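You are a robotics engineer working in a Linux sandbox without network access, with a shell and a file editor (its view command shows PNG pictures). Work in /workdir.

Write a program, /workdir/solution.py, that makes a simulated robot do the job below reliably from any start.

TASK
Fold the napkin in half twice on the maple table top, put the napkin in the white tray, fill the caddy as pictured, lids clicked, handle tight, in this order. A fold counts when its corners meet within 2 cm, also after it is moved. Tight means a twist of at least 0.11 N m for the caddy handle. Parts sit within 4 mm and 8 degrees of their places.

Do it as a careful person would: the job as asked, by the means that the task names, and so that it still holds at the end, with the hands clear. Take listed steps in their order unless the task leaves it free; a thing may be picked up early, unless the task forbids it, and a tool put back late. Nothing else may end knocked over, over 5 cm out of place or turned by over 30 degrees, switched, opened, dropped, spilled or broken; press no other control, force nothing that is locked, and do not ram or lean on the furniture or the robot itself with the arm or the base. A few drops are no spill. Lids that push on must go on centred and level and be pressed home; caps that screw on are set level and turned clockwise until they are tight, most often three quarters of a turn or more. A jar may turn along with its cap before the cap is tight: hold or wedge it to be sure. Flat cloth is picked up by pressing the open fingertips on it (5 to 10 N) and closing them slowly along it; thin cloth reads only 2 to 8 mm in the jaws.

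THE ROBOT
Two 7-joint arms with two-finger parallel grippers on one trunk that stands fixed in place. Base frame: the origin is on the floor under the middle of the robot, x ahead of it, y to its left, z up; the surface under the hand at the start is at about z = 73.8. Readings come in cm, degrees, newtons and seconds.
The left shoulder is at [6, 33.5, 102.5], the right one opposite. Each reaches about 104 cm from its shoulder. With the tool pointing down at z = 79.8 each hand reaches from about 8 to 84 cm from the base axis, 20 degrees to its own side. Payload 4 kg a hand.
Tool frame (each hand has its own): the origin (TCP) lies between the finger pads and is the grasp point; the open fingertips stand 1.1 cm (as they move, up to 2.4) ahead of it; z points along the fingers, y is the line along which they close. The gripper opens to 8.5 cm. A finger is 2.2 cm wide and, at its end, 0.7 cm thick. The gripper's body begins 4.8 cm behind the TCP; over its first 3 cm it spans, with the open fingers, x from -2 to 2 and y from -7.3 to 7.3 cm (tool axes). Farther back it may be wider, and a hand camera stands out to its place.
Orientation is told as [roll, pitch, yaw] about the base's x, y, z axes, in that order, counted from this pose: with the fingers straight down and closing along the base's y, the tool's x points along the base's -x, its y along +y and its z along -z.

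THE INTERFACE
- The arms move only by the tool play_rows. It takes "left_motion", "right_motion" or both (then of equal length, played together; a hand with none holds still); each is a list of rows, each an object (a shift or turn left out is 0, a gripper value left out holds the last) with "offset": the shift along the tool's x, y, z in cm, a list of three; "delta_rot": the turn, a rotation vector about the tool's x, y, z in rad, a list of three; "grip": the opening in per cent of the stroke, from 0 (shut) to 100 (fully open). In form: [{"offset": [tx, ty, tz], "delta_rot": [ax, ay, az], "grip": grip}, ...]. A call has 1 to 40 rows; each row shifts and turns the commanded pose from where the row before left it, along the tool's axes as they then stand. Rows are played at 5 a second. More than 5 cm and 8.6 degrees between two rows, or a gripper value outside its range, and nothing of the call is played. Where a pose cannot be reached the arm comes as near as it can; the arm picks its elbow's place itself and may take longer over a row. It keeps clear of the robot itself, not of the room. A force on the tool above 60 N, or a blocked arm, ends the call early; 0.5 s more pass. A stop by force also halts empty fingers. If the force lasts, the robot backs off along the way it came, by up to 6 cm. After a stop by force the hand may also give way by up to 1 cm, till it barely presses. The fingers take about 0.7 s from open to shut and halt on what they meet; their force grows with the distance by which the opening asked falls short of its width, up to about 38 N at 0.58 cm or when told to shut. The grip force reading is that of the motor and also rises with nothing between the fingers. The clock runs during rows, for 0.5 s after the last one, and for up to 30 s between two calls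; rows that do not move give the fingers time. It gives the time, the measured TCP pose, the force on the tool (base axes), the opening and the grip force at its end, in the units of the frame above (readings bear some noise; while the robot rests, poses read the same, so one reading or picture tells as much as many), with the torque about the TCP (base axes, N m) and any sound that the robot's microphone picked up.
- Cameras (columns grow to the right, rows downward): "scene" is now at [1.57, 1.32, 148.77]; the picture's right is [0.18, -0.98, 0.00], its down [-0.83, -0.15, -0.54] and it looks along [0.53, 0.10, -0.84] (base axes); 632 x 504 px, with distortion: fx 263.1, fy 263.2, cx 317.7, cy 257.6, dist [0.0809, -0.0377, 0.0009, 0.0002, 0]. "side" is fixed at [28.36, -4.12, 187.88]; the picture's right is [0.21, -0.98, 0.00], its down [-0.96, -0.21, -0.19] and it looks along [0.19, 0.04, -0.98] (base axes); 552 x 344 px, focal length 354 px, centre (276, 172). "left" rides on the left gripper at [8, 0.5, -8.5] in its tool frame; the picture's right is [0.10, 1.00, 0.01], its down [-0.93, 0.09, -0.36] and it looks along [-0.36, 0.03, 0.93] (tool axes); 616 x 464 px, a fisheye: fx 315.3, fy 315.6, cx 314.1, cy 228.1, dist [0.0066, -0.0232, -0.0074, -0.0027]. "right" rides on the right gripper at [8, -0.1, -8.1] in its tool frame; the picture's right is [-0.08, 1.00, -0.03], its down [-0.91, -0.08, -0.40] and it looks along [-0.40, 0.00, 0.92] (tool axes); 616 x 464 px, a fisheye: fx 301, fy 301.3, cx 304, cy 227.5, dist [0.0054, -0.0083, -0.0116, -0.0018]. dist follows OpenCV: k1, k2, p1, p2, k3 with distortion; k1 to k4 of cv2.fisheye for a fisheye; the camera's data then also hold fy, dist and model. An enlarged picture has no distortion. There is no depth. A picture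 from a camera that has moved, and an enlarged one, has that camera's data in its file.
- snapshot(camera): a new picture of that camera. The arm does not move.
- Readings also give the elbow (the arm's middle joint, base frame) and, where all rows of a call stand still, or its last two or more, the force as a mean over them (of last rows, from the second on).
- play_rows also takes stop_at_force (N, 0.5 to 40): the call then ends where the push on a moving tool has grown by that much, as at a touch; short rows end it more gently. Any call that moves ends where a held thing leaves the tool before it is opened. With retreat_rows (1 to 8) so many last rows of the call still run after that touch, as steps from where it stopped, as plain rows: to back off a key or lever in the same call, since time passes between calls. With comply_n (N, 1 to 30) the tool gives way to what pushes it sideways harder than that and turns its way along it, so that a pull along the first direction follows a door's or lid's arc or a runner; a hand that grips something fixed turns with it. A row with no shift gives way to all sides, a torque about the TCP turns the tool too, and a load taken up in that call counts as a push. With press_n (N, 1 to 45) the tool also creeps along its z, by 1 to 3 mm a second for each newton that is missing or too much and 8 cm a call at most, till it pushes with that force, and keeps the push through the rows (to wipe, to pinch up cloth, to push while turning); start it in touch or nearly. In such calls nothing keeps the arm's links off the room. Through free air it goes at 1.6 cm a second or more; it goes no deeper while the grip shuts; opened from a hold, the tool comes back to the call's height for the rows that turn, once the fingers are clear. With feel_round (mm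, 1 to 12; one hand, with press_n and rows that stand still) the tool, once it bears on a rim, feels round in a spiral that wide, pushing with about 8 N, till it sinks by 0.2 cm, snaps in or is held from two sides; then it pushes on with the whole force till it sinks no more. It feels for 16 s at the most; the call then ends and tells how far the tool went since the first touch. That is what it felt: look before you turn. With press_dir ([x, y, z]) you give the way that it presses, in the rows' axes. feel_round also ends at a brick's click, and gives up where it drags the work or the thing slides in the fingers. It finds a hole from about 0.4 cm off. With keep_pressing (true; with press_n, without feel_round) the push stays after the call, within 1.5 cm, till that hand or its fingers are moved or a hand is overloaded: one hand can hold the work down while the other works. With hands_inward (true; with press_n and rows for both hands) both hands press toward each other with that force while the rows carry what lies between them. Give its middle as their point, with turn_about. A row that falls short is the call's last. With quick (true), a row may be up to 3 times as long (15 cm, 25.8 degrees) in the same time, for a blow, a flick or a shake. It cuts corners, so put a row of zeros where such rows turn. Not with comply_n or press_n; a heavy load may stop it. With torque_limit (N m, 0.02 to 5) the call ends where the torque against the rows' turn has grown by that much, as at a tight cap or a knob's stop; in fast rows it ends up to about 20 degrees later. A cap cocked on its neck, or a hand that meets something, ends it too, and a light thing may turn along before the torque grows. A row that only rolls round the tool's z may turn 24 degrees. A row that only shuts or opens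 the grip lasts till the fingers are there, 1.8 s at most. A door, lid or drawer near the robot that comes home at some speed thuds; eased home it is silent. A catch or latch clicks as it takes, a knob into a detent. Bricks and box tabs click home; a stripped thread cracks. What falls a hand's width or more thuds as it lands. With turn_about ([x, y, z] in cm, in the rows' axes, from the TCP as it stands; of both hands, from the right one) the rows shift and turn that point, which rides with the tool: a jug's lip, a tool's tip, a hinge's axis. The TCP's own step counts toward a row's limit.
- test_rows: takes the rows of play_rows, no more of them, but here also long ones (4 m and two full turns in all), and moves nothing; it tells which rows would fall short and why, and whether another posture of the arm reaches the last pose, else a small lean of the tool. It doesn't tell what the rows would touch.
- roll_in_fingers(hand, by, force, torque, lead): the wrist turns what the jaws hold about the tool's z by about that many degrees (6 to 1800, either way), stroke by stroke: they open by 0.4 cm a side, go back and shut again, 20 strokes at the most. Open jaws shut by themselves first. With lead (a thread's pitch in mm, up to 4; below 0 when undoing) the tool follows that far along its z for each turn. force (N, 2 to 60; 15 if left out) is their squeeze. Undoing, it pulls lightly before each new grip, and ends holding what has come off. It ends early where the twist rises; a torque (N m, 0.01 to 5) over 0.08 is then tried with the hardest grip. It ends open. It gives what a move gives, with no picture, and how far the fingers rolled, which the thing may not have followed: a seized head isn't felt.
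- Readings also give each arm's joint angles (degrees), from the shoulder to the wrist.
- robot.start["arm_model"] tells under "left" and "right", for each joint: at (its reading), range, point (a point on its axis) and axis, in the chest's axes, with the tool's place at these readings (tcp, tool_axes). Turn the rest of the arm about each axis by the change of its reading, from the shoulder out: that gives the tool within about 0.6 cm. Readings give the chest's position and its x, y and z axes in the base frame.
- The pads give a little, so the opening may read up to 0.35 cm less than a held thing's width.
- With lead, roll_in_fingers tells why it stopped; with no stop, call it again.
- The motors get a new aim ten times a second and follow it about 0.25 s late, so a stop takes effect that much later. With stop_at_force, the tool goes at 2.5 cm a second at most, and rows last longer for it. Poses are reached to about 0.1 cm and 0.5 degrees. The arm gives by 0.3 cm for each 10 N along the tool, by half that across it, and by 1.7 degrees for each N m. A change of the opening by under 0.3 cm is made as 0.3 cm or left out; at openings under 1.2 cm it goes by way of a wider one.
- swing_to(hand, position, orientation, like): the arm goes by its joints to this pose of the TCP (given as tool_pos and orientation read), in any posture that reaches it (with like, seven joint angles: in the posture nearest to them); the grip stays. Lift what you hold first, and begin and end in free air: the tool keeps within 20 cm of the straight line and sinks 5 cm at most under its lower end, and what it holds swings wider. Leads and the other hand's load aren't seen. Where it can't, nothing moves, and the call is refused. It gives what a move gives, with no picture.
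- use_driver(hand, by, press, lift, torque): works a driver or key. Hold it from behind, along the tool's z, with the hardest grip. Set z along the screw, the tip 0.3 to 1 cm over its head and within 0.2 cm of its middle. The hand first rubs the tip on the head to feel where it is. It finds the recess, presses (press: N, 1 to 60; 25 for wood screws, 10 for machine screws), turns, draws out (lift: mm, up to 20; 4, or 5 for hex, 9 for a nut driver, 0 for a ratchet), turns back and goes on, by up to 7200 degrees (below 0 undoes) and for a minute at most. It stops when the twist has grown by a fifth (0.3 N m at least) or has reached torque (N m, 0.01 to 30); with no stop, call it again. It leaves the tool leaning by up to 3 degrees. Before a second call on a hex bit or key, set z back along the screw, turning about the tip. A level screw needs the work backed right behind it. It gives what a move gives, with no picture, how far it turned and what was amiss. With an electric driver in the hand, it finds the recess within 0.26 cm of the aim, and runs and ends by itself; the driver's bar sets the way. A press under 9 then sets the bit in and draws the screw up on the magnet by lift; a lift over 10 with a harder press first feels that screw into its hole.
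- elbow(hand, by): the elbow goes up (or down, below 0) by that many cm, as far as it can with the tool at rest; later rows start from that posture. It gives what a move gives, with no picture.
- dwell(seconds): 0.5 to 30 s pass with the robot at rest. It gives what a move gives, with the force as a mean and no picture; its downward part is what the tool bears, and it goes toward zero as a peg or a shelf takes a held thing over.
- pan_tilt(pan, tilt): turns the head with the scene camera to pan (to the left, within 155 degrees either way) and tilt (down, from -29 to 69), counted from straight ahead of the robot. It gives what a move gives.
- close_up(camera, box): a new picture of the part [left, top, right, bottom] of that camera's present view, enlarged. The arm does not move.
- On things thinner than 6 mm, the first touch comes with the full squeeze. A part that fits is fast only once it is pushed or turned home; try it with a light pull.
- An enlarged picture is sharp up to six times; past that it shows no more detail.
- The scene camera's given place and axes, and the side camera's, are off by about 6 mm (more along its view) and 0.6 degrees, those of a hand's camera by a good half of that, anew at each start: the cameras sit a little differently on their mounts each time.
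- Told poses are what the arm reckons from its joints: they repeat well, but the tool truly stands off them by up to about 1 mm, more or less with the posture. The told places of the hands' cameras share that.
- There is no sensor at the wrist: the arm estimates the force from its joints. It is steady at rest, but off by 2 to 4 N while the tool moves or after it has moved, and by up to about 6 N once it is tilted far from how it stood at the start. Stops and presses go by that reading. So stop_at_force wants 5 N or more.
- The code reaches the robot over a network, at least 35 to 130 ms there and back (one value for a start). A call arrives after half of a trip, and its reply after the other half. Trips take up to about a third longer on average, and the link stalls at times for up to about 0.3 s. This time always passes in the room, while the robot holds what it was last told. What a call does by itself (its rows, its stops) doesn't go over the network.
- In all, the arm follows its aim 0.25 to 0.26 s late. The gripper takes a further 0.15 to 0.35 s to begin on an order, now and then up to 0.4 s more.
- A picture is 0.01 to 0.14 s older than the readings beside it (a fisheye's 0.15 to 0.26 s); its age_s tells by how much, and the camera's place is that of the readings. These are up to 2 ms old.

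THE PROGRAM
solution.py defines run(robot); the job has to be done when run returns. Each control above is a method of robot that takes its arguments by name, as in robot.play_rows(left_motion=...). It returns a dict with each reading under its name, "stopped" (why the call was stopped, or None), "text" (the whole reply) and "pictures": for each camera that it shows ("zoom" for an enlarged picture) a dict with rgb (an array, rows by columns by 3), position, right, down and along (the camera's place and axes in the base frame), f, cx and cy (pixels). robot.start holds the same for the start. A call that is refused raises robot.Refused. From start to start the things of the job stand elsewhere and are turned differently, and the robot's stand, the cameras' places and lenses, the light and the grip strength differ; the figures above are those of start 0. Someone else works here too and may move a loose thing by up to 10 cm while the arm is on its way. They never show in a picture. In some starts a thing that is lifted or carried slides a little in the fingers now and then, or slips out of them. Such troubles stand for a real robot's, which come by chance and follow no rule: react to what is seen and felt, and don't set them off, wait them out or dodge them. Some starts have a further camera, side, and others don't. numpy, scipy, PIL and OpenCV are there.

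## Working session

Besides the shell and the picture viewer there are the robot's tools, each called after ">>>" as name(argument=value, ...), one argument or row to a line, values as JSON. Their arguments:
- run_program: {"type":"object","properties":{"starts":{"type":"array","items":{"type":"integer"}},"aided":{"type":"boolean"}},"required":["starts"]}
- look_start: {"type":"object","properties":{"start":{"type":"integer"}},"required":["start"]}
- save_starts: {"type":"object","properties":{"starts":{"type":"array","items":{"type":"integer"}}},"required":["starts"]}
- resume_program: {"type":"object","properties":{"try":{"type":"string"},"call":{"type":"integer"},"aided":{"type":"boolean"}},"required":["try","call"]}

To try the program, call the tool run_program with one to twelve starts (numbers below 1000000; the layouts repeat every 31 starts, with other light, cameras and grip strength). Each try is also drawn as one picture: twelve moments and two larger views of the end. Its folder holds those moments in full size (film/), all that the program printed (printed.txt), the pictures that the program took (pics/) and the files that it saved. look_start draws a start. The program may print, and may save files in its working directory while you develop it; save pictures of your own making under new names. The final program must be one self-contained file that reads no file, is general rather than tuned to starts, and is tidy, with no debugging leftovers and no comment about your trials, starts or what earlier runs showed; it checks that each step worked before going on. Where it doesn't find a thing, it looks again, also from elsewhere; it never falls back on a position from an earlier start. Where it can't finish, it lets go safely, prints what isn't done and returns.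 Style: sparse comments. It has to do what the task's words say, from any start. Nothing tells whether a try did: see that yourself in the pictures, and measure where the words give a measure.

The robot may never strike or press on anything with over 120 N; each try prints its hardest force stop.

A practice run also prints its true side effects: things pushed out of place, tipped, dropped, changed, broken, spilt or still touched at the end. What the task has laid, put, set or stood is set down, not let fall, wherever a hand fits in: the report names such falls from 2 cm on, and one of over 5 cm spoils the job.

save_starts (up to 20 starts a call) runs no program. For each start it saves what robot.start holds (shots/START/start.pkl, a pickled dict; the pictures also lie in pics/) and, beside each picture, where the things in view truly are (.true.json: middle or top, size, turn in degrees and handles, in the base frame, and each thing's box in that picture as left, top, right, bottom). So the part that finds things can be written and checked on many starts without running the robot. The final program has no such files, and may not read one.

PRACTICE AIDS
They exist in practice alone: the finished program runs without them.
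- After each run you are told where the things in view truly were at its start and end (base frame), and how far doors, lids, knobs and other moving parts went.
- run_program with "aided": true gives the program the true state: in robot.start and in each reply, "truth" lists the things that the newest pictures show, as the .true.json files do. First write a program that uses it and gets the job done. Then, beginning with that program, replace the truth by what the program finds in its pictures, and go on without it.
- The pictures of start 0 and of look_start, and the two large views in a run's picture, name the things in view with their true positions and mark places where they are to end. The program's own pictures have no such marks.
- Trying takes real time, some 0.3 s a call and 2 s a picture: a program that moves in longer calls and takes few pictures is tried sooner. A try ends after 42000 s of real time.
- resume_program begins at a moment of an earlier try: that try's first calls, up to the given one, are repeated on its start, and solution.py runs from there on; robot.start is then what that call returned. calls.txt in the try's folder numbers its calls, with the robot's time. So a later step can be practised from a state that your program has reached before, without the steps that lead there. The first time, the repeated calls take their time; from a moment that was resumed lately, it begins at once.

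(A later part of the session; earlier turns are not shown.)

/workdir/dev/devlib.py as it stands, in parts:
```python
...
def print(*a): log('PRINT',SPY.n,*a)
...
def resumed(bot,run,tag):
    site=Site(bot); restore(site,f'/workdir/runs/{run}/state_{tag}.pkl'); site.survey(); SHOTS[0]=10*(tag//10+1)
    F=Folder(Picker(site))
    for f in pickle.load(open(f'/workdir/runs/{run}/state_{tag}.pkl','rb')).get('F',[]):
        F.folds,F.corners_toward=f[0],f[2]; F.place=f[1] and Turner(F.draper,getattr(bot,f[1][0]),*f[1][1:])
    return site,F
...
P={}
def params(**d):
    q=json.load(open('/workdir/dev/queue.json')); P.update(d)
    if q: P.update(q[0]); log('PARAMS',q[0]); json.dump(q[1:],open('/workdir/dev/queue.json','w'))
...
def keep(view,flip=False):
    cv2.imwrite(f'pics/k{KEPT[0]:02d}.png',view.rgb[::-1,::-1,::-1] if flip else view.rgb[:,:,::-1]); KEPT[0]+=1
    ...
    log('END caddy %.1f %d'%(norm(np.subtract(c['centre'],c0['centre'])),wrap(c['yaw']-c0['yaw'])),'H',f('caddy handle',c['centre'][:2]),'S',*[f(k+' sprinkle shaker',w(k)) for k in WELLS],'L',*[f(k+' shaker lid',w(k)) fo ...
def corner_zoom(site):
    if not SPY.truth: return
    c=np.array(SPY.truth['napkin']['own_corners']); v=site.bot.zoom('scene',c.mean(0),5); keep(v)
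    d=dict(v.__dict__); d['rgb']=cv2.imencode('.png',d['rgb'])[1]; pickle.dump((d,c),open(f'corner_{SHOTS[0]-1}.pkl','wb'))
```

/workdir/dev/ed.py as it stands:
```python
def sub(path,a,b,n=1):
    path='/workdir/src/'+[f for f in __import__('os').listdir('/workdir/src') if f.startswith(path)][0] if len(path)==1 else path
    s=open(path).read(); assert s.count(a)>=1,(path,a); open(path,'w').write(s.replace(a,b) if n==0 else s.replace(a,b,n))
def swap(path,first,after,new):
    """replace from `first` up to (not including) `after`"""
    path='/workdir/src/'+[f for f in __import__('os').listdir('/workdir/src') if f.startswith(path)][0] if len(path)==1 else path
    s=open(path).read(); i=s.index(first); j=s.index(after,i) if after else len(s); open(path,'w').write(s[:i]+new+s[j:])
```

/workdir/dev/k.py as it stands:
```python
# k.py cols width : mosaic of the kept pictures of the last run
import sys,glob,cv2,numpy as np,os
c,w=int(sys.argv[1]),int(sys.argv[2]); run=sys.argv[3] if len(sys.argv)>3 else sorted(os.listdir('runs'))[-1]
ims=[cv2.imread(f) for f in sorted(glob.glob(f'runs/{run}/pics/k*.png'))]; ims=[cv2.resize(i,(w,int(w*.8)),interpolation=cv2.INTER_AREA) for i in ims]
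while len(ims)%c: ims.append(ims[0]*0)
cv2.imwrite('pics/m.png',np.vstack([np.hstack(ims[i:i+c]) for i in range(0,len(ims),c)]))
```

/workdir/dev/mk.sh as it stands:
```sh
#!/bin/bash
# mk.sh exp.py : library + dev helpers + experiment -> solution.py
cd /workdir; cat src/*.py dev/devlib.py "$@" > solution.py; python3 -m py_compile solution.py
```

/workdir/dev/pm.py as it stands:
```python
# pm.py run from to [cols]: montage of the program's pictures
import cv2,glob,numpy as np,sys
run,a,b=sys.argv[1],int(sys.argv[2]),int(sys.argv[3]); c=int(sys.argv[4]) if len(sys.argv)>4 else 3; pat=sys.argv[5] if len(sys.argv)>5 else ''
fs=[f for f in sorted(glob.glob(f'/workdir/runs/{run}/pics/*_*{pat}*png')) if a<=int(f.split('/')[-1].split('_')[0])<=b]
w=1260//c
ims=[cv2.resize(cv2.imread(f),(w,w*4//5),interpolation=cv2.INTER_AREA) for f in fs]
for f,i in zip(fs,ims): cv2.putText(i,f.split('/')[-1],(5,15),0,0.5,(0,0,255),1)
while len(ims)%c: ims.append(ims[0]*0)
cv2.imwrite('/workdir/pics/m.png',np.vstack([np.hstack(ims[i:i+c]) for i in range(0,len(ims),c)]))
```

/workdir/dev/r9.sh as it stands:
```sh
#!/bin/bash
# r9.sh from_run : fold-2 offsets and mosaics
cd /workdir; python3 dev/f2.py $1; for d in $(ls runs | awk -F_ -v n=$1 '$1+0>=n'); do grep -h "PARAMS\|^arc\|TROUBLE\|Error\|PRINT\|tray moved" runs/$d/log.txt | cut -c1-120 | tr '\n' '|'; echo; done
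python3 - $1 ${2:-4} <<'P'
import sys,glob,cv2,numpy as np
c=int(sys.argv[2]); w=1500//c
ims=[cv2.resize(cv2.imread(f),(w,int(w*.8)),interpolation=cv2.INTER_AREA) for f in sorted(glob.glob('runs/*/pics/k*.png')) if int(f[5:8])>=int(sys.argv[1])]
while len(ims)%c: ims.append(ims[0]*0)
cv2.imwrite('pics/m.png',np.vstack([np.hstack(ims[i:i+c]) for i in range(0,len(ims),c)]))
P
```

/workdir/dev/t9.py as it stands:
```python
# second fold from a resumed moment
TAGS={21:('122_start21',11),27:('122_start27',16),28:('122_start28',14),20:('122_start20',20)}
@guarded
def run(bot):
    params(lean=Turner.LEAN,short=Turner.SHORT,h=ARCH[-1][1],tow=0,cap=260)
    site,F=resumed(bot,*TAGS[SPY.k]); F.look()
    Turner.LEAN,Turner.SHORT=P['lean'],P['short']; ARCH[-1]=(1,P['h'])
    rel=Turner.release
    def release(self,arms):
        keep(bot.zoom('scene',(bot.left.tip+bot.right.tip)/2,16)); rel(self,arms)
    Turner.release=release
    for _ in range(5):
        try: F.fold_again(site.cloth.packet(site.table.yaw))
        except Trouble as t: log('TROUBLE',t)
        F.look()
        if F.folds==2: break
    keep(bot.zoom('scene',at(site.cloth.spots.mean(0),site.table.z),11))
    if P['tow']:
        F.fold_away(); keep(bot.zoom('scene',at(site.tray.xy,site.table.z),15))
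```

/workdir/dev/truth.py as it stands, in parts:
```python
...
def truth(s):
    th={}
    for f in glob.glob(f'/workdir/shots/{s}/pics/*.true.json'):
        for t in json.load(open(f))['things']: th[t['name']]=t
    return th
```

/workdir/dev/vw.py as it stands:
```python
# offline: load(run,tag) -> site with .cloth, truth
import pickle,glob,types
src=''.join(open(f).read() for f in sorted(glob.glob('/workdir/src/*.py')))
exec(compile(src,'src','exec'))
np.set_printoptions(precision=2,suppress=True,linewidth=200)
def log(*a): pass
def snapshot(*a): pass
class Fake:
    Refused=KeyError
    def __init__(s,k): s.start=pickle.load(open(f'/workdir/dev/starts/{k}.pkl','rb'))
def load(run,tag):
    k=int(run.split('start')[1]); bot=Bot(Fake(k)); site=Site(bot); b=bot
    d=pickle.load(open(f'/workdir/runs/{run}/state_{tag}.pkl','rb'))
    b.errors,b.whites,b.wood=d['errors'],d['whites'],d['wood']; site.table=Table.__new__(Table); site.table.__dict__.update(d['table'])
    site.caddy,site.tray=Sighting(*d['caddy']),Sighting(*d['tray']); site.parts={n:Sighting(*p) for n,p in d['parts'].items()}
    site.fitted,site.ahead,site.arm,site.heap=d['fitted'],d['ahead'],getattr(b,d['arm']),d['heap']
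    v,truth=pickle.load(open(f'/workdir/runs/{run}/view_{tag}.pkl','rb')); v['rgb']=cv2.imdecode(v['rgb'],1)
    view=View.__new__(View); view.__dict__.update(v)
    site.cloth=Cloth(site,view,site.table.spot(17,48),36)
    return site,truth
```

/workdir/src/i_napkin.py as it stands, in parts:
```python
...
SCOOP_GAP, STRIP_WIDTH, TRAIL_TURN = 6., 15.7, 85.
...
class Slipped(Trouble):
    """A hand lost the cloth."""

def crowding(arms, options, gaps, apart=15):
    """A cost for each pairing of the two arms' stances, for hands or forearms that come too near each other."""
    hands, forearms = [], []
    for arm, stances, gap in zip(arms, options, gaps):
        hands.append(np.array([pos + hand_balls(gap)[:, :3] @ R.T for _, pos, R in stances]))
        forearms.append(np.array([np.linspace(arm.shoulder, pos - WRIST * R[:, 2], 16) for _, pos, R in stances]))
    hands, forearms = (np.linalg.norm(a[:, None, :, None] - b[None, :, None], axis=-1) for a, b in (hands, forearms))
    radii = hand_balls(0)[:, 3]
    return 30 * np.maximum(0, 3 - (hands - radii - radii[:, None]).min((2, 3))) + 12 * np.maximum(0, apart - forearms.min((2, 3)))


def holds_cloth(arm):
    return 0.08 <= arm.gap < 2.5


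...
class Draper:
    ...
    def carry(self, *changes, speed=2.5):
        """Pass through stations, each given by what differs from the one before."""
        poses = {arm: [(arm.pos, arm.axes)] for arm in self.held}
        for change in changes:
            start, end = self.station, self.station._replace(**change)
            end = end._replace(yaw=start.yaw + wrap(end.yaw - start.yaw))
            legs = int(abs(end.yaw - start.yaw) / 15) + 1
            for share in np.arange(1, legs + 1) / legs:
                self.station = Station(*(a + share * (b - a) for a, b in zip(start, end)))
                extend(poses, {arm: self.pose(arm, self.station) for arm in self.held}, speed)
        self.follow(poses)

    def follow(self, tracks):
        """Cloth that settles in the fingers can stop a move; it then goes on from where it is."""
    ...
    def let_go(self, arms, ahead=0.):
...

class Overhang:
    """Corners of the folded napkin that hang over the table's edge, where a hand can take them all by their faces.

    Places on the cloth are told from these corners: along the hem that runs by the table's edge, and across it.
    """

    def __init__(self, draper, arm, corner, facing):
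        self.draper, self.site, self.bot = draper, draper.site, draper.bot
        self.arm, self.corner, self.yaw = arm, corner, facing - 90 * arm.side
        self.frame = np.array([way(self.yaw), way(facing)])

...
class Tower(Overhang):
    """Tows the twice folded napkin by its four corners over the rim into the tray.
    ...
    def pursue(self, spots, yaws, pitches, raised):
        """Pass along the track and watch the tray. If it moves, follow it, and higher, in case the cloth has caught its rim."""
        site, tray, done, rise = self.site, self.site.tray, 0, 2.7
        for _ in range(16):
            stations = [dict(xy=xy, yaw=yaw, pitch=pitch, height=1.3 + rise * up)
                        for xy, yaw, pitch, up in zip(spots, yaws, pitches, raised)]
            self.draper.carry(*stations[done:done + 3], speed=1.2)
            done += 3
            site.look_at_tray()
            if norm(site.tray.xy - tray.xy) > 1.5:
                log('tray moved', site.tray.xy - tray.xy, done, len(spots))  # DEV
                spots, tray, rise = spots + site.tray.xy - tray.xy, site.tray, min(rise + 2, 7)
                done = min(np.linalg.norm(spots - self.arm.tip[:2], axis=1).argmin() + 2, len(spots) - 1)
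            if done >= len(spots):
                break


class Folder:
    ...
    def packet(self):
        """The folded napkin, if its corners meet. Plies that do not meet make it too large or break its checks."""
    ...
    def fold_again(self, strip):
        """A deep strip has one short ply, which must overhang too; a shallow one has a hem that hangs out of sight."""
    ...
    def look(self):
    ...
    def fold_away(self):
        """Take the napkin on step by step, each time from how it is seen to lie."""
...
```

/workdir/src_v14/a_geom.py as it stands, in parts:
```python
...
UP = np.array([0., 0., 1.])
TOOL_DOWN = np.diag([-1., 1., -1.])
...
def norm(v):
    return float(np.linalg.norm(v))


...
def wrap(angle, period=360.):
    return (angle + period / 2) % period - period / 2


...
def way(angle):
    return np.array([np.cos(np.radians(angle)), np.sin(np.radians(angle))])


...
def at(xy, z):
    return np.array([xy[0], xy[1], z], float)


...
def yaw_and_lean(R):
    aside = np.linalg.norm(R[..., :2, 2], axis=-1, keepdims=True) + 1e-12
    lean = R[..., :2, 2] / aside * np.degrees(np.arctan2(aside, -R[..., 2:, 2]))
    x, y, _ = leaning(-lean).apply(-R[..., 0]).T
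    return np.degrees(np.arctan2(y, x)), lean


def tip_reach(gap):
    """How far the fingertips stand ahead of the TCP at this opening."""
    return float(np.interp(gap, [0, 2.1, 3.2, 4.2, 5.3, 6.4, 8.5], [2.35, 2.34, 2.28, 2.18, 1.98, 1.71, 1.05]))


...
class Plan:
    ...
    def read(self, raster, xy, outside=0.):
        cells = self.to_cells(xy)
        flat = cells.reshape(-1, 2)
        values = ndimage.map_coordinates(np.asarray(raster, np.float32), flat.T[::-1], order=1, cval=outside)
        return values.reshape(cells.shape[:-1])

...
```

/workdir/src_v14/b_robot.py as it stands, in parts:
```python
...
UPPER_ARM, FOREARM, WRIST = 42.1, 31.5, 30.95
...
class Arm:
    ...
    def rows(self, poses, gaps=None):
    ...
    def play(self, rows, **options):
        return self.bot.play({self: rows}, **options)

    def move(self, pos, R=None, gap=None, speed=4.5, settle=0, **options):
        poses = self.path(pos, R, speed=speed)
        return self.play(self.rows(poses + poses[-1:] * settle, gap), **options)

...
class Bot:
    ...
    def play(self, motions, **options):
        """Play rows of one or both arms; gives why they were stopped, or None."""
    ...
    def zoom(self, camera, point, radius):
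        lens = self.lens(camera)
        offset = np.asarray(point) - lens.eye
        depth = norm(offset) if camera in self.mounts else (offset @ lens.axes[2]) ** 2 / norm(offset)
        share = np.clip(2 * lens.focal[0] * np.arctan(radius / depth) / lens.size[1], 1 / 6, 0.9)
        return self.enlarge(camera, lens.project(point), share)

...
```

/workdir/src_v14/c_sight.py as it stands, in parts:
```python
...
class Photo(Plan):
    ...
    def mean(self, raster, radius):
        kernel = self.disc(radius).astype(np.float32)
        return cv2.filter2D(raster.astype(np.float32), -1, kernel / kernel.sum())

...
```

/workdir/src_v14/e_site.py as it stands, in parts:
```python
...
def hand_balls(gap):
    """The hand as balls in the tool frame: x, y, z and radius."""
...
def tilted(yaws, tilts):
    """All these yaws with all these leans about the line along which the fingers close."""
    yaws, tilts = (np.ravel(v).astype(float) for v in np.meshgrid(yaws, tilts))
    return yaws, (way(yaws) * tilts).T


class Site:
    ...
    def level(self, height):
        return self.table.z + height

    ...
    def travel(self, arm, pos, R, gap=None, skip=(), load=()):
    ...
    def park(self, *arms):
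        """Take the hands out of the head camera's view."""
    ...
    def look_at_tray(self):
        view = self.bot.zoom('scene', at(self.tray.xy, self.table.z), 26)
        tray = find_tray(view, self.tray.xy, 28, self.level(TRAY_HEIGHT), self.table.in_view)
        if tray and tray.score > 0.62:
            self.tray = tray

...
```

```bash
cd /workdir && grep -n "def hand_balls" -A14 src/*.py | cut -d- -f3-; cat > /tmp/e.py <<'E'
exec(open('dev/ed.py').read())
swap('i',"def crowding(","def holds_cloth",'''def hand_room(first, second, gaps=(0, 0)):
    """The room between the two hands for each pairing of their poses."""
    a, b = (np.array([pos + hand_balls(gap)[:, :3] @ R.T for *_, pos, R in poses]) for poses, gap in zip((first, second), gaps))
    radii = hand_balls(0)[:, 3]
    return (np.linalg.norm(a[:, None, :, None] - b[None, :, None], axis=-1) - radii - radii[:, None]).min((2, 3))


def crowding(arms, options, gaps, apart=15):
    """A cost for each pairing of the two arms' stances, for hands or forearms that come too near each other."""
    a, b = (np.array([np.linspace(arm.shoulder, pos - WRIST * R[:, 2], 16) for _, pos, R in stances])
            for arm, stances in zip(arms, options))
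    forearms = np.linalg.norm(a[:, None, :, None] - b[None, :, None], axis=-1).min((2, 3))
    return 30 * np.maximum(0, 3 - hand_room(*options, gaps)) + 12 * np.maximum(0, apart - forearms)


''')
sub('i','''        self.follow(poses)

    def follow(''','''        if len(poses) == 2:
            self.keep_apart(poses)
        self.follow(poses)

    def keep_apart(self, tracks):
        """If the hands would meet on their way, the one that has held the cloth longer lets go."""
        room = np.diag(hand_room(*tracks.values()))
        if room.min() < min(1, room[0] - 0.5):
            log('hands would meet', room.round(1))  # DEV
            self.let_go(list(tracks)[:1])
            raise Slipped('the hands hold the napkin too close together')

    def follow(''')
E
python3 /tmp/e.py; cat > /tmp/a.py <<'E'
exec(open('dev/vw.py').read())
p=lambda x,o:[(np.array(x),Rotation.from_euler('xyz',o,degrees=True).as_matrix()@TOOL_DOWN)]
print(hand_room(p([47.48,1.64,109.74],[-3.5,15.8,119.1]),p([51.54,-11.58,111.46],[-3.6,3.6,-92.8])),hand_room(p([39.65,18.47,110.02],[-1.1,3.4,111.5]),p([40.57,3.73,112.65],[0.1,6.3,-90.5])),hand_room(p([72.82,6.8,86.23],[2.1,-11.4,36.2]),p([65.23,0.4,76.75],[-0.1,-20.2,121.6])))
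E
python3 /tmp/a.py; echo '[{"tow":1}]' > dev/queue.json; dev/mk.sh dev/t9.py
```

```text
src/e_site.py:21:def hand_balls(gap):
    """The hand as balls in the tool frame: x, y, z and radius."""
    reach, pad = tip_reach(gap), gap / 2
    finger = [(x, pad + 0.4 + 0.1 * z, reach - z, 0.45) for x in (-0.7, 0.7) for z in (0.45, 1.3, 2.2)]
    finger += [(0, pad + 0.8, reach - 3.4, 1.1), (0, pad + 1.5, reach - 5.2, 1.6), (0, 3.2 + pad / 2, -6.3, 2.)]
    half = np.array(finger + [(0, 1.6, -6.6, 2.)])
    body = [(0, 0, -12, 4.3), (0, 0, -18, 4.8), (0, 0, -24, 4.8), (0, 0, -30, 5.5), (-4.8, 0, -12.5, 2.2)]
    camera = [(8.6, 0, -9.7, 2.2), (6, 0, -12, 1.5), (5.5, 0, -18, 4.2), (5.8, 2.9, -16.3, 2.3), (5.8, -2.9, -16.3, 2.3)]
    return np.vstack([half, half * [1, -1, 1, 1], body, camera])


def part_posts(name, part):
    kind = KINDS[name[0]]
    end = max(0, kind.length / 2 - 1.2)
    return [(*(part.xy + s * way(part.yaw)), kind.radius + 0.3 * bool(s), part.foot + kind.height) for s in {-end, 0, end}]
[[-1.55]] [[-1.16]] [[-1.15]]
```

>>> resume_program(
  try="122_start28",
  call=224,
  aided=true,
)

```text
start 28: the program ran to its end; ended at 624 s after 100 calls; force stops 0; side effects: none; picture: runs/129_start28/film.png
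truly, at the start (base frame, cm): napkin middle [72.0, -1.1, 76.0], its own corners [[66.5, 11.5, 76.7], [64.9, 3.0, 74.3], [83.9, -9.4, 74.0], [70.1, 1.6, 76.9]], 21% lying open; maple table top top [79.0, 38.5, 74.0], turned -89.0 degrees; tray top [79.4, 33.3, 74.4], turned -127.0 degrees; sprinkle caddy middle [76.1, -24.5, 75.8], turned -72.0 degrees; pink sprinkle shaker middle [54.3, -26.3, 77.0], turned 100.0 degrees; blue sprinkle shaker middle [59.7, -40.0, 77.0], turned 6.0 degrees; yellow sprinkle shaker middle [76.8, -36.1, 77.0], turned -54.0 degrees; purple sprinkle shaker middle [50.5, -3.3, 77.0], turned 57.0 degrees; pink shaker lid middle [52.3, -34.6, 74.7], turned 34.0 degrees; blue shaker lid middle [58.5, -29.7, 74.7], turned 179.0 degrees; yellow shaker lid middle [49.2, -19.2, 74.7], turned -92.0 degrees; purple shaker lid middle [53.6, 1.2, 74.7], turned -11.0 degrees; caddy handle middle [72.1, -38.3, 75.4], turned 138.0 degrees
truly, at the end (base frame, cm): napkin middle [80.4, 34.3, 74.7], its own corners [[80.3, 44.8, 74.4], [79.8, 44.9, 74.4], [79.1, 45.4, 74.4], [78.2, 44.9, 75.0]], 27% lying open; maple table top top [79.0, 38.5, 74.0], turned -89.0 degrees; tray top [79.4, 33.3, 74.4], turned -127.0 degrees; sprinkle caddy middle [76.1, -24.5, 75.8], turned -72.0 degrees; pink sprinkle shaker middle [54.3, -26.3, 77.0], turned 100.0 degrees; blue sprinkle shaker middle [59.7, -40.0, 77.0], turned 6.0 degrees; yellow sprinkle shaker middle [76.8, -36.1, 77.0], turned -54.0 degrees; purple sprinkle shaker middle [63.1, -23.4, 77.0], turned 39.0 degrees; pink shaker lid middle [52.3, -34.6, 74.7], turned 34.0 degrees; blue shaker lid middle [58.5, -29.7, 74.7], turned 179.0 degrees; yellow shaker lid middle [53.4, -40.7, 74.7], turned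 -130.0 degrees; purple shaker lid middle [63.3, -34.4, 74.7], turned -29.0 degrees; caddy handle middle [72.1, -38.3, 75.4], turned 138.0 degrees; white pack middle [50.2, 49.2, 75.0], turned -139.0 degrees; pink pack middle [56.7, 58.9, 75.0], turned -87.0 degrees; pink pretzel box left front ear middle [53.8, 72.8, 74.1], turned to -0.0 degrees (shut 90.0, open 0.0)
truly, parts that move: pink pretzel box left front ear turns from 90 (shut) to 0 (open) degrees: -0 at the start, -0 to -0 on the way, -0 at the end
```

```bash
cd /workdir; dev/r9.sh 129; grep "^track\|taken\|^NAP" runs/129_start28/log.txt | cut -c1-150; ls runs/129_start28/pics | grep zoom.png | tr '\n' ' '; python3 dev/pm.py 129_start28 52 100 6 zoom
```

```text
129/28   over  0.2, 0.2 -2.2,-0.9 -2.1,-1.0 | after  0.1, 0.3 -0.0,-0.8  0.7,-0.7 | 1.4 1.4 2.2
PARAMS {'tow': 1}|arc 20 [[-51.0, 2.0], [-18.0, 27.0]]|
NAP 20 call 237 0.5 2.3,67.4,-0.1 2.1,67.5,-0.0 -2.4,36.3,-0.7 -1.9,36.5,-1.2 near [0.2 0.2 0.8 0.8] spread 31.5
  taken -1.7,38.4,0.3: 2.3,67.4,-0.1 2.1,67.5,-0.0 -2.5,36.2,1.5 -2.1,36.7,1.0 g 6.02 0.19 call 245
NAP 21 call 253 0.47 2.8,67.0,-0.1 2.7,66.9,-0.0 -1.4,35.8,2.3 -1.1,36.4,1.8 near [0.2 0.2 0.8 0.8] spread 31.6
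NAP 22 call 265 0.26 3.0,67.9,-0.1 2.7,67.8,-0.0 2.1,68.6,-0.1 1.9,67.9,0.7 near [0.3 0.3 0.9 1.1] spread 1.4
NAP 23 call 275 0.27 -1.9,42.2,-0.2 -2.1,42.0,-0.1 -3.0,42.4,-0.3 -2.9,41.7,0.6 near [0.3 0.3 1.  1.1] spread 1.4
  taken -1.7,40.1,0.4: -1.6,42.1,1.3 -1.8,42.1,1.4 -2.7,42.6,1.9 -2.6,42.3,1.7 g 0.29 4.51 call 285
track 151 0 [[-2.0, 40.0], [26.0, 59.0], [32.0, 87.0]] [-119.  -64.]
NAP 24 call 322 0.27 36.0,89.7,0.3 35.5,89.8,0.3 34.9,90.3,0.3 33.9,89.9,0.9 near [0.5 0.5 0.9 1.2] spread 2.2
262_zoom.png 265_zoom.png 266_zoom.png 267_zoom.png 268_zoom.png 269_zoom.png 270_zoom.png 271_zoom.png 272_zoom.png 273_zoom.png 274_zoom.png 275_zoom.png 284_zoom.png 291_zoom.png 294_zoom.png 301_zoom.png 302_zoom.png 303_zoom.png 304_zoom.png 305_zoom.png 312_zoom.png 313_zoom.png 314_zoom.png 315_zoom.png 325_zoom.png 328_zoom.png 330_zoom.png 332_zoom.png 334_zoom.png 336_zoom.png 338_zoom.png 340_zoom.png 342_zoom.png 344_zoom.png 346_zoom.png 348_zoom.png 350_zoom.png 353_zoom.png 355_zoom.png 360_zoom.png 361_zoom.png 362_zoom.png 363_zoom.png 364_zoom.png Traceback (most recent call last):
  File "/workdir/dev/pm.py", line 9, in <module>
    cv2.imwrite('/workdir/pics/m.png',np.vstack([np.hstack(ims[i:i+c]) for i in range(0,len(ims),c)]))
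                                      ~~~~~~~~~^^^^^^^^^^^^^^^^^^^^^^^^^^^^^^^^^^^^^^^^^^^^^^^^^^^^^^
    return _nx.concatenate(arrs, 0, dtype=dtype, casting=casting)
           ~~~~~~~~~~~~~~~^^^^^^^^^^^^^^^^^^^^^^^^^^^^^^^^^^^^^^^
ValueError: need at least one array to concatenate
```

View /workdir/pics/m.png

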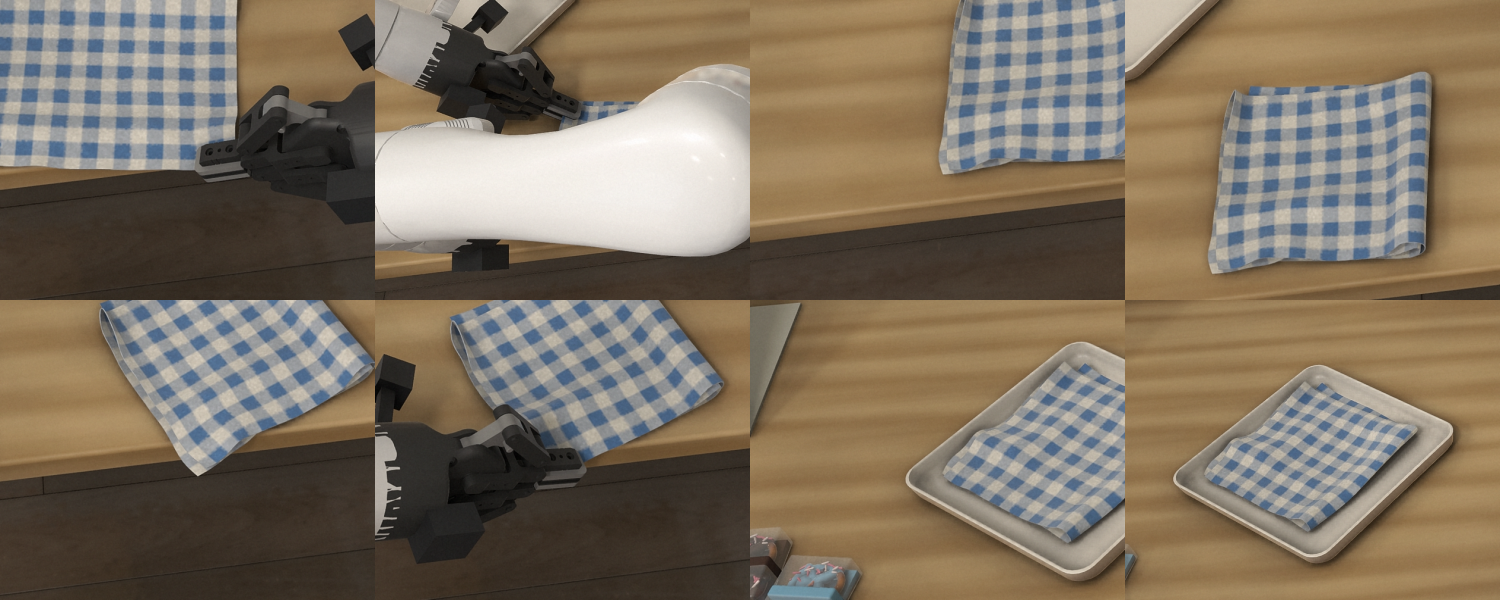

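```bash
cd /workdir && tail -3 runs/129_start28/calls.txt; cat > /tmp/e.py <<'E'
exec(open('dev/ed.py').read())
sub('i',"            site.look_at_tray()\n            if norm(","            site.look_at_tray()\n            in_hand(site, self.arm)  # DEV\n            if norm(")
E
python3 /tmp/e.py; cat >> dev/devlib.py <<'E'
def in_hand(site,arm):
    if not SPY.truth: return
    c=np.array(SPY.truth['napkin']['own_corners']); y,l=yaw_and_lean(arm.axes)
    if norm(c.mean(0)-arm.tip)<5: log('  inhand',' '.join('%.1f,%.1f,%.1f'%tuple(p) for p in (c-arm.tip)@arm.axes),'spread %.1f'%np.linalg.norm(c[:,None]-c,axis=2).max(),'yaw %d lean %d h %.1f g %.2f'%(y,norm(l),arm.tip[2]-site.table.z,arm.gap))
E
cat > dev/t10.py <<'E'
# tow from a resumed moment
TAGS={28:('129_start28',23),6:('120_start6',14)}
@guarded
def run(bot):
    params(cap=150)
    site,F=resumed(bot,*TAGS[SPY.k]); F.look()
    rel=Tower.release
    def release(self,arms):
        tip=self.arm.tip; keep(bot.zoom('scene',tip,7)); rel(self,arms); site.park(); keep(bot.zoom('scene',tip,7))
    Tower.release=release
    F.fold_away(); keep(bot.zoom('scene',at(site.tray.xy,site.table.z),15))
E
dev/mk.sh dev/t10.py
```

```text
321 623.1 s close_up
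322 623.4 s close_up
323 623.5 s close_up
```

>>> resume_program(
  try="129_start28",
  call=275,
  aided=true,
)

```text
start 28: the program ran to its end; ended at 648 s after 73 calls; force stops 0; side effects: none; picture: runs/130_start28/film.png
truly, at the start (base frame, cm): napkin middle [72.0, -1.1, 76.0], its own corners [[66.5, 11.5, 76.7], [64.9, 3.0, 74.3], [83.9, -9.4, 74.0], [70.1, 1.6, 76.9]], 21% lying open; maple table top top [79.0, 38.5, 74.0], turned -89.0 degrees; tray top [79.4, 33.3, 74.4], turned -127.0 degrees; sprinkle caddy middle [76.1, -24.5, 75.8], turned -72.0 degrees; pink sprinkle shaker middle [54.3, -26.3, 77.0], turned 100.0 degrees; blue sprinkle shaker middle [59.7, -40.0, 77.0], turned 6.0 degrees; yellow sprinkle shaker middle [76.8, -36.1, 77.0], turned -54.0 degrees; purple sprinkle shaker middle [50.5, -3.3, 77.0], turned 57.0 degrees; pink shaker lid middle [52.3, -34.6, 74.7], turned 34.0 degrees; blue shaker lid middle [58.5, -29.7, 74.7], turned 179.0 degrees; yellow shaker lid middle [49.2, -19.2, 74.7], turned -92.0 degrees; purple shaker lid middle [53.6, 1.2, 74.7], turned -11.0 degrees; caddy handle middle [72.1, -38.3, 75.4], turned 138.0 degrees
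truly, at the end (base frame, cm): napkin middle [80.8, 34.2, 74.7], its own corners [[80.2, 44.7, 74.4], [79.9, 44.6, 74.5], [78.9, 45.2, 74.6], [78.1, 44.6, 75.1]], 27% lying open; maple table top top [79.0, 38.5, 74.0], turned -89.0 degrees; tray top [79.4, 33.3, 74.4], turned -127.0 degrees; sprinkle caddy middle [76.1, -24.5, 75.8], turned -72.0 degrees; pink sprinkle shaker middle [54.3, -26.3, 77.0], turned 100.0 degrees; blue sprinkle shaker middle [59.7, -40.0, 77.0], turned 6.0 degrees; yellow sprinkle shaker middle [76.8, -36.1, 77.0], turned -54.0 degrees; purple sprinkle shaker middle [63.1, -23.4, 77.0], turned 39.0 degrees; pink shaker lid middle [52.3, -34.6, 74.7], turned 34.0 degrees; blue shaker lid middle [58.5, -29.7, 74.7], turned 179.0 degrees; yellow shaker lid middle [53.4, -40.7, 74.7], turned -130.0 degrees; purple shaker lid middle [63.3, -34.4, 74.7], turned -29.0 degrees; caddy handle middle [72.1, -38.3, 75.4], turned 138.0 degrees; white pack middle [50.2, 49.2, 75.0], turned -139.0 degrees; pink pack middle [56.7, 58.9, 75.0], turned -87.0 degrees; pink pretzel box left front ear middle [53.8, 72.8, 74.1], turned to -0.0 degrees (shut 90.0, open 0.0)
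truly, parts that move: pink pretzel box left front ear turns from 90 (shut) to 0 (open) degrees: -0 at the start, -0 to -0 on the way, -0 at the end
```

```bash
cd /workdir; grep "^track\|taken\|^NAP\|inhand\|Error\|tray m" runs/130_start28/log.txt | cut -c1-150; python3 dev/k.py 3 500
```

```text
NAP 30 call 288 0.26 -1.9,42.3,-0.1 -2.0,42.0,-0.1 -2.9,42.5,-0.1 -2.8,41.8,0.7 near [0.3 0.3 1.  1.1] spread 1.3
NAP 31 call 297 0.27 -2.2,42.2,-0.3 -2.4,41.9,-0.3 -3.2,42.3,-0.5 -3.2,41.6,0.6 near [0.4 0.4 0.9 1.2] spread 1.5
  taken -1.6,40.2,0.4: -2.0,42.1,1.4 -2.1,42.0,1.4 -3.0,42.5,1.8 -2.9,42.2,1.7 g 0.29 4.51 call 307
track 151 0 [[-2.0, 40.0], [25.0, 59.0], [32.0, 87.0]] [-120.  -64.]
  inhand 0.2,-0.1,-2.2 0.0,-0.0,-2.2 -0.7,0.0,-3.0 -0.7,0.1,-2.7 spread 1.3 yaw -178 lean 59 h 1.3 g 0.29
  inhand 0.3,-0.0,-2.2 0.0,-0.1,-2.3 -0.7,0.0,-3.0 -0.7,0.1,-2.6 spread 1.2 yaw 159 lean 60 h 1.2 g 0.29
  inhand 0.2,-0.1,-2.2 0.1,-0.1,-2.2 -0.8,0.0,-3.0 -0.8,0.0,-2.6 spread 1.2 yaw 137 lean 60 h 1.3 g 0.29
  inhand 0.3,-0.1,-2.2 0.1,-0.1,-2.3 -0.7,0.0,-3.0 -0.7,-0.0,-2.6 spread 1.3 yaw 115 lean 39 h 1.4 g 0.29
  inhand 0.3,-0.0,-2.3 0.0,-0.1,-2.3 -0.8,-0.0,-2.9 -0.8,0.1,-2.5 spread 1.3 yaw 94 lean 20 h 1.3 g 0.32
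  inhand 0.3,-0.1,-2.3 0.0,-0.0,-2.3 -0.8,0.1,-2.9 -0.9,0.1,-2.5 spread 1.3 yaw 76 lean 10 h 1.3 g 0.29
  inhand 0.3,-0.1,-2.3 0.1,-0.1,-2.2 -0.8,0.0,-2.8 -0.8,0.1,-2.6 spread 1.2 yaw 75 lean 3 h 1.3 g 0.29
  inhand 0.3,-0.0,-2.2 0.0,-0.0,-2.2 -0.8,0.0,-2.8 -0.9,0.2,-2.5 spread 1.3 yaw 76 lean 1 h 4.0 g 0.29
  inhand 0.4,-0.1,-2.3 0.1,-0.0,-2.2 -0.8,-0.0,-2.8 -0.8,0.0,-2.5 spread 1.3 yaw 75 lean 7 h 4.0 g 0.29
  inhand 0.3,-0.0,-2.3 0.0,-0.0,-2.1 -0.8,-0.0,-2.8 -0.9,0.1,-2.4 spread 1.2 yaw 76 lean 15 h 3.9 g 0.29
  inhand 0.4,-0.1,-2.4 0.1,-0.1,-2.3 -0.8,0.1,-2.8 -0.8,0.1,-2.5 spread 1.2 yaw 92 lean 14 h 4.1 g 0.29
  inhand 0.3,-0.1,-2.3 0.1,-0.0,-2.2 -0.7,0.0,-2.9 -0.7,0.1,-2.6 spread 1.1 yaw 109 lean 9 h 4.0 g 0.29
  inhand 0.3,-0.1,-2.3 0.0,-0.1,-2.2 -0.7,0.1,-2.9 -0.7,0.1,-2.6 spread 1.2 yaw 126 lean 6 h 2.9 g 0.29
  inhand 0.2,-0.1,-2.3 -0.0,-0.0,-2.2 -0.7,0.0,-2.8 -0.8,0.1,-2.5 spread 1.0 yaw 132 lean 2 h 1.9 g 0.29
NAP 32 call 346 0.27 35.9,89.6,0.3 35.6,89.5,0.4 34.7,90.1,0.5 33.8,89.6,1.0 near [0.3 0.3 1.1 1.1] spread 2.2
```

View /workdir/pics/m.png

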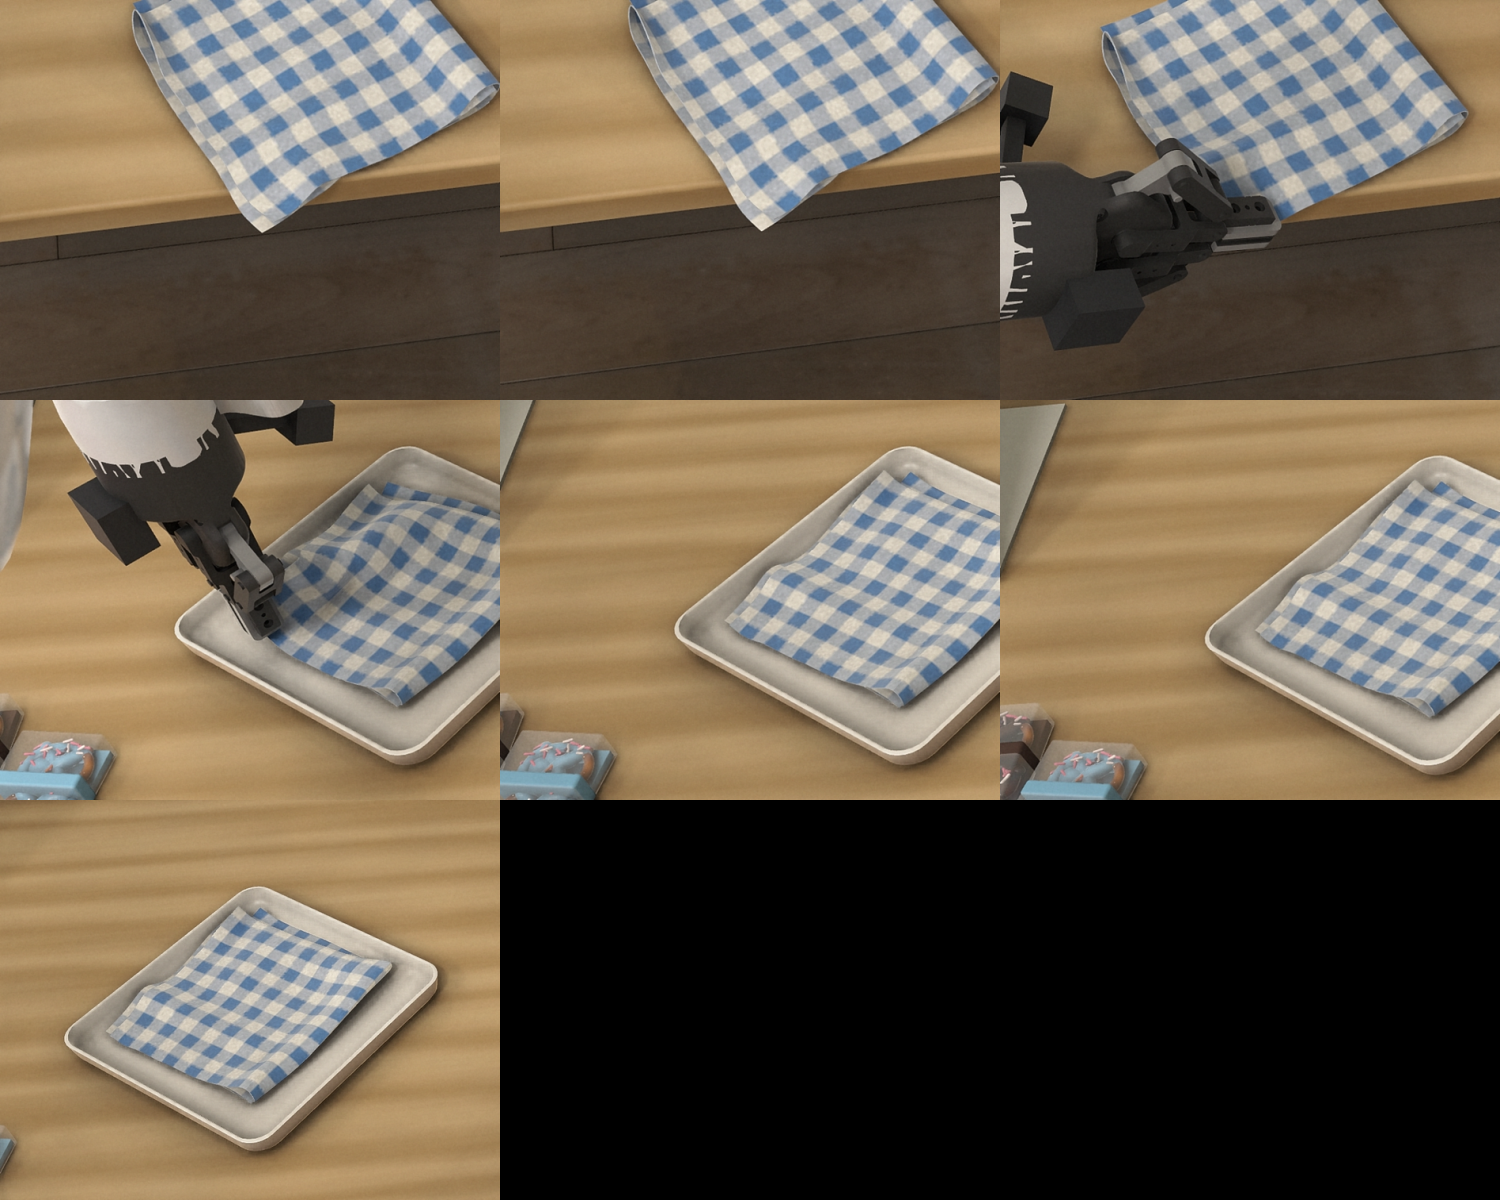

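```bash
cd /workdir; grep -n "def tip_reach" -A6 src/*.py | cut -d- -f3-; sed -n 140,200p src/b_robot.py; grep -n "def tool(" -B1 -A32 src/a_geom.py | cut -d- -f2-
```

```text
src/a_geom.py:82:def tip_reach(gap):
    """How far the fingertips stand ahead of the TCP at this opening."""
    return float(np.interp(gap, [0, 2.1, 3.2, 4.2, 5.3, 6.4, 8.5], [2.35, 2.34, 2.28, 2.18, 1.98, 1.71, 1.05]))


class View:
    """A picture with its camera model."""
        except self.robot.Refused as refusal:
            raise Trouble(f'the robot refused a move: {refusal}') from refusal
        self.state.update(reply)
        self.clicks += bool(re.search(r'heard.*(snap|click)', reply.get('text') or ''))
        return reply

    def play(self, motions, **options):
        """Play rows of one or both arms; gives why they were stopped, or None."""
        count = max(len(rows) for rows in motions.values())
        for first in range(0, count, 40):
            parts = {f'{arm.name}_motion': (rows + [{}] * (count - len(rows)))[first:first + 40]
                     for arm, rows in motions.items()}
            stopped = self.call('play_rows', **parts, **options)['stopped']
            if stopped:
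                return stopped
        return None

    def move_both(self, goals, speed=4.5, gap=None, **options):
        n = max(len(arm.path(*goal, speed=speed)) for arm, goal in goals.items())
        return self.play({arm: arm.rows(arm.path(*goal, rows=n), gap) for arm, goal in goals.items()}, **options)

    def wait(self, seconds):
        self.call('dwell', seconds=seconds)

    def look(self, camera):
        self.views[camera] = View(self.call('snapshot', camera=camera)['pictures'][camera])
        return self.corrected(camera, self.views[camera])

    def corrected(self, camera, view):
        view = view.remounted(self.errors[camera], self.lens(camera).axes)
        view.white, view.wood = self.whites[camera], self.wood
        return view

    def lens(self, camera):
        """The camera's present geometry as told, without taking a picture."""
        view = copy.copy(self.views[camera])
        if camera in self.mounts:
            arm = getattr(self, camera)
            view.eye, view.axes = arm.pos + arm.axes @ self.mounts[camera][0], self.mounts[camera][1] @ arm.axes.T
        return view

    def enlarge(self, camera, middle, share):
        size = self.views[camera].size
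        half = size * share / 2
        middle = np.clip(middle, half, size - half)
        box = [int(round(v)) for v in (*(middle - half), *(middle + half))]
        return self.corrected(camera, View(self.call('close_up', camera=camera, box=box)['pictures']['zoom']))

    def zoom(self, camera, point, radius):
        lens = self.lens(camera)
        offset = np.asarray(point) - lens.eye
        depth = norm(offset) if camera in self.mounts else (offset @ lens.axes[2]) ** 2 / norm(offset)
        share = np.clip(2 * lens.focal[0] * np.arctan(radius / depth) / lens.size[1], 1 / 6, 0.9)
        return self.enlarge(camera, lens.project(point), share)

    def panorama(self):
        whole, share = self.look('scene'), 0.27
        middles = np.array(list(itertools.product((-1.5, -0.5, 0.5, 1.5), (0.5, -0.5)))) * 0.88 * share * whole.size
        return stitch(whole, [self.enlarge('scene', whole.centre + middle, share) for middle in middles])

70:def tool(yaw, lean=(0., 0.)):
    """Tool axes: turned by yaw, then the fingers swung from straight down toward lean (degrees)."""
    return (leaning(lean) * Rotation.from_rotvec(np.multiply.outer(np.radians(yaw), UP))).as_matrix() @ TOOL_DOWN


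def yaw_and_lean(R):
    aside = np.linalg.norm(R[..., :2, 2], axis=-1, keepdims=True) + 1e-12
    lean = R[..., :2, 2] / aside * np.degrees(np.arctan2(aside, -R[..., 2:, 2]))
    x, y, _ = leaning(-lean).apply(-R[..., 0]).T
    return np.degrees(np.arctan2(y, x)), lean


def tip_reach(gap):
    """How far the fingertips stand ahead of the TCP at this opening."""
    return float(np.interp(gap, [0, 2.1, 3.2, 4.2, 5.3, 6.4, 8.5], [2.35, 2.34, 2.28, 2.18, 1.98, 1.71, 1.05]))


class View:
    """A picture with its camera model."""

    def __init__(self, picture):
        self.rgb = np.ascontiguousarray(picture['rgb'])
        self.eye = np.array(picture['position'], float)
        u, _, vt = np.linalg.svd(np.array([picture['right'], picture['down'], picture['along']], float))
        self.axes = u @ vt
        self.focal = np.array([picture['f'], picture.get('fy', picture['f'])], float)
        self.centre = np.array([picture['cx'], picture['cy']], float) - 0.5
        self.model = picture.get('model')
        self.dist = picture.get('dist')
        self.size = np.array(self.rgb.shape[1::-1])
        self.white = self.wood = 0j

    def remounted(self, error, frame):
```

```bash
cd /workdir && cat > /tmp/e.py <<'E'
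exec(open('dev/ed.py').read())
sub('i','''

class Overhang:''','''
    def pat(self, spots, outward, sweep=1.):
        """Press a crease flat at these spots. The fingertips come down from inside, so that it spreads outward."""
        site = self.site
        yaws, leans = tilted([outward, outward + 180], range(-30, 31, 5))
        options = {arm: [site.stance(arm, at(xy, site.level(0.5)), tip_reach(SCOOP_GAP), yaws, leans, SCOOP_GAP, ['napkin'])
                         for xy in spots] for arm in self.bot.arms}
        arm = min(options, key=lambda arm: sum(stance.cost for stance in options[arm]))
        site.park(arm.other)
        for _, pos, R in (stance for stance in options[arm] if stance.cost < 100):
            site.travel(arm, pos + at(-sweep * way(outward), 3), R, SCOOP_GAP, ['napkin'])
            curve = [(pos + at(-sweep * back * way(outward), up), R) for back, up in ((1, 1.4), (0.6, 1), (0.25, 0.6), (0, 0.1), (0, 0))]
            arm.play(arm.rows(curve))
            arm.play([{}] * 6, press_n=8)
            arm.move(pos + 3 * UP, R, speed=1.5)


class Overhang:''')
E
python3 /tmp/e.py; cat > dev/t11.py <<'E'
# pats from a resumed moment
TAGS={21:('122_start21',11),27:('122_start27',16),28:('122_start28',14)}
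@guarded
def run(bot):
    params(tow=0,cap=400,sq=0,ins=1.2,ins2=0.3,sw=1.2)
    site,F=resumed(bot,*(('129_start28',23) if P['sq'] else TAGS[SPY.k])); F.look()
    shot=lambda:keep(bot.zoom('scene',at(site.cloth.spots.mean(0),site.table.z),14))
    shot()
    if F.folds==1:
        p=site.cloth.packet(site.table.yaw)
        F.draper.pat(np.linspace(*p.hem,7)[1::2]+(p.depth-P['ins'])*way(p.yaw),p.yaw); F.look(); shot()
        for _ in range(5):
            try: F.fold_again(site.cloth.packet(site.table.yaw))
            except Trouble as t: log('TROUBLE',t)
            F.look()
            if F.folds==2: break
        shot(); side=1 if wrap(F.corners_toward-site.table.yaw)<0 else -1
    else: side=-1
    p=site.cloth.packet(F.corners_toward-135*side)
    F.draper.pat(np.linspace(*p.hem,9)[[2,6]]+(p.depth-P['ins2'])*way(p.yaw),p.yaw,P['sw']); F.look(); shot()
    if P['tow']:
        F.fold_away(); keep(bot.zoom('scene',at(site.tray.xy,site.table.z),15))
E
sed -i 's/^def corner_zoom(site):/def corner_zoom(site):\n    return/' dev/devlib.py; sed -i 's/; keep(self.bot.zoom(.scene., arm.tip, 9))  # DEV/  # DEV/' src/i_napkin.py; dev/mk.sh dev/t11.py
```

```text
(no output)
```

>>> resume_program(
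  try="122_start21",
  call=183,
  aided=true,
)

```text
start 21: the program ran to its end; ended at 520 s after 87 calls; force stops 0; side effects: none; picture: runs/131_start21/film.png
truly, at the start (base frame, cm): napkin middle [56.8, 9.1, 75.7], its own corners [[45.9, 16.4, 73.9], [49.0, 11.6, 73.6], [71.5, 1.7, 73.6], [52.4, 9.0, 77.3]], 25% lying open; maple table top top [61.8, 46.8, 73.6], turned -84.0 degrees; tray top [57.6, 36.7, 74.0], turned -88.0 degrees; sprinkle caddy middle [62.1, -15.8, 75.4], turned -87.0 degrees; pink sprinkle shaker middle [40.7, -21.1, 76.6], turned -1.0 degrees; blue sprinkle shaker middle [38.2, -14.4, 76.6], turned -179.0 degrees; yellow sprinkle shaker middle [50.5, -33.7, 76.6], turned -119.0 degrees; purple sprinkle shaker middle [80.8, -25.0, 76.6], turned -166.0 degrees; pink shaker lid middle [40.4, -28.8, 74.3], turned 113.0 degrees; blue shaker lid middle [46.1, 1.0, 74.3], turned -96.0 degrees; yellow shaker lid middle [50.4, -18.7, 74.3], turned 154.0 degrees; purple shaker lid middle [45.1, -8.1, 74.3], turned -51.0 degrees; caddy handle middle [67.1, -30.2, 75.0], turned -148.0 degrees; white tray middle [57.6, 36.7, 74.6], turned -88.0 degrees
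truly, at the end (base frame, cm): napkin middle [41.4, 7.7, 73.8], its own corners [[33.6, 15.0, 73.8], [34.1, 14.7, 74.2], [33.0, 14.5, 73.6], [32.9, 14.3, 73.7]], 26% lying open; maple table top top [61.8, 46.8, 73.6], turned -84.0 degrees; tray top [57.6, 36.7, 74.0], turned -88.0 degrees; sprinkle caddy middle [62.1, -15.8, 75.4], turned -87.0 degrees; pink sprinkle shaker middle [61.6, -26.4, 76.6], turned 62.0 degrees; blue sprinkle shaker middle [44.2, -33.2, 76.6], turned 127.0 degrees; yellow sprinkle shaker middle [50.5, -33.7, 76.6], turned -119.0 degrees; purple sprinkle shaker middle [80.8, -25.0, 76.6], turned -166.0 degrees; pink shaker lid middle [40.4, -28.8, 74.3], turned 113.0 degrees; blue shaker lid middle [48.5, -26.7, 74.3], turned -80.0 degrees; yellow shaker lid middle [74.2, -23.2, 74.3], turned 129.0 degrees; purple shaker lid middle [56.8, -29.9, 74.3], turned -76.0 degrees; caddy handle middle [67.1, -30.2, 75.0], turned -148.0 degrees; white pack middle [39.6, 59.7, 74.6], turned -73.0 degrees; pink pack middle [38.0, 65.4, 74.6], turned -82.0 degrees; blue pack middle [50.9, 54.9, 74.6], turned -114.0 degrees
```

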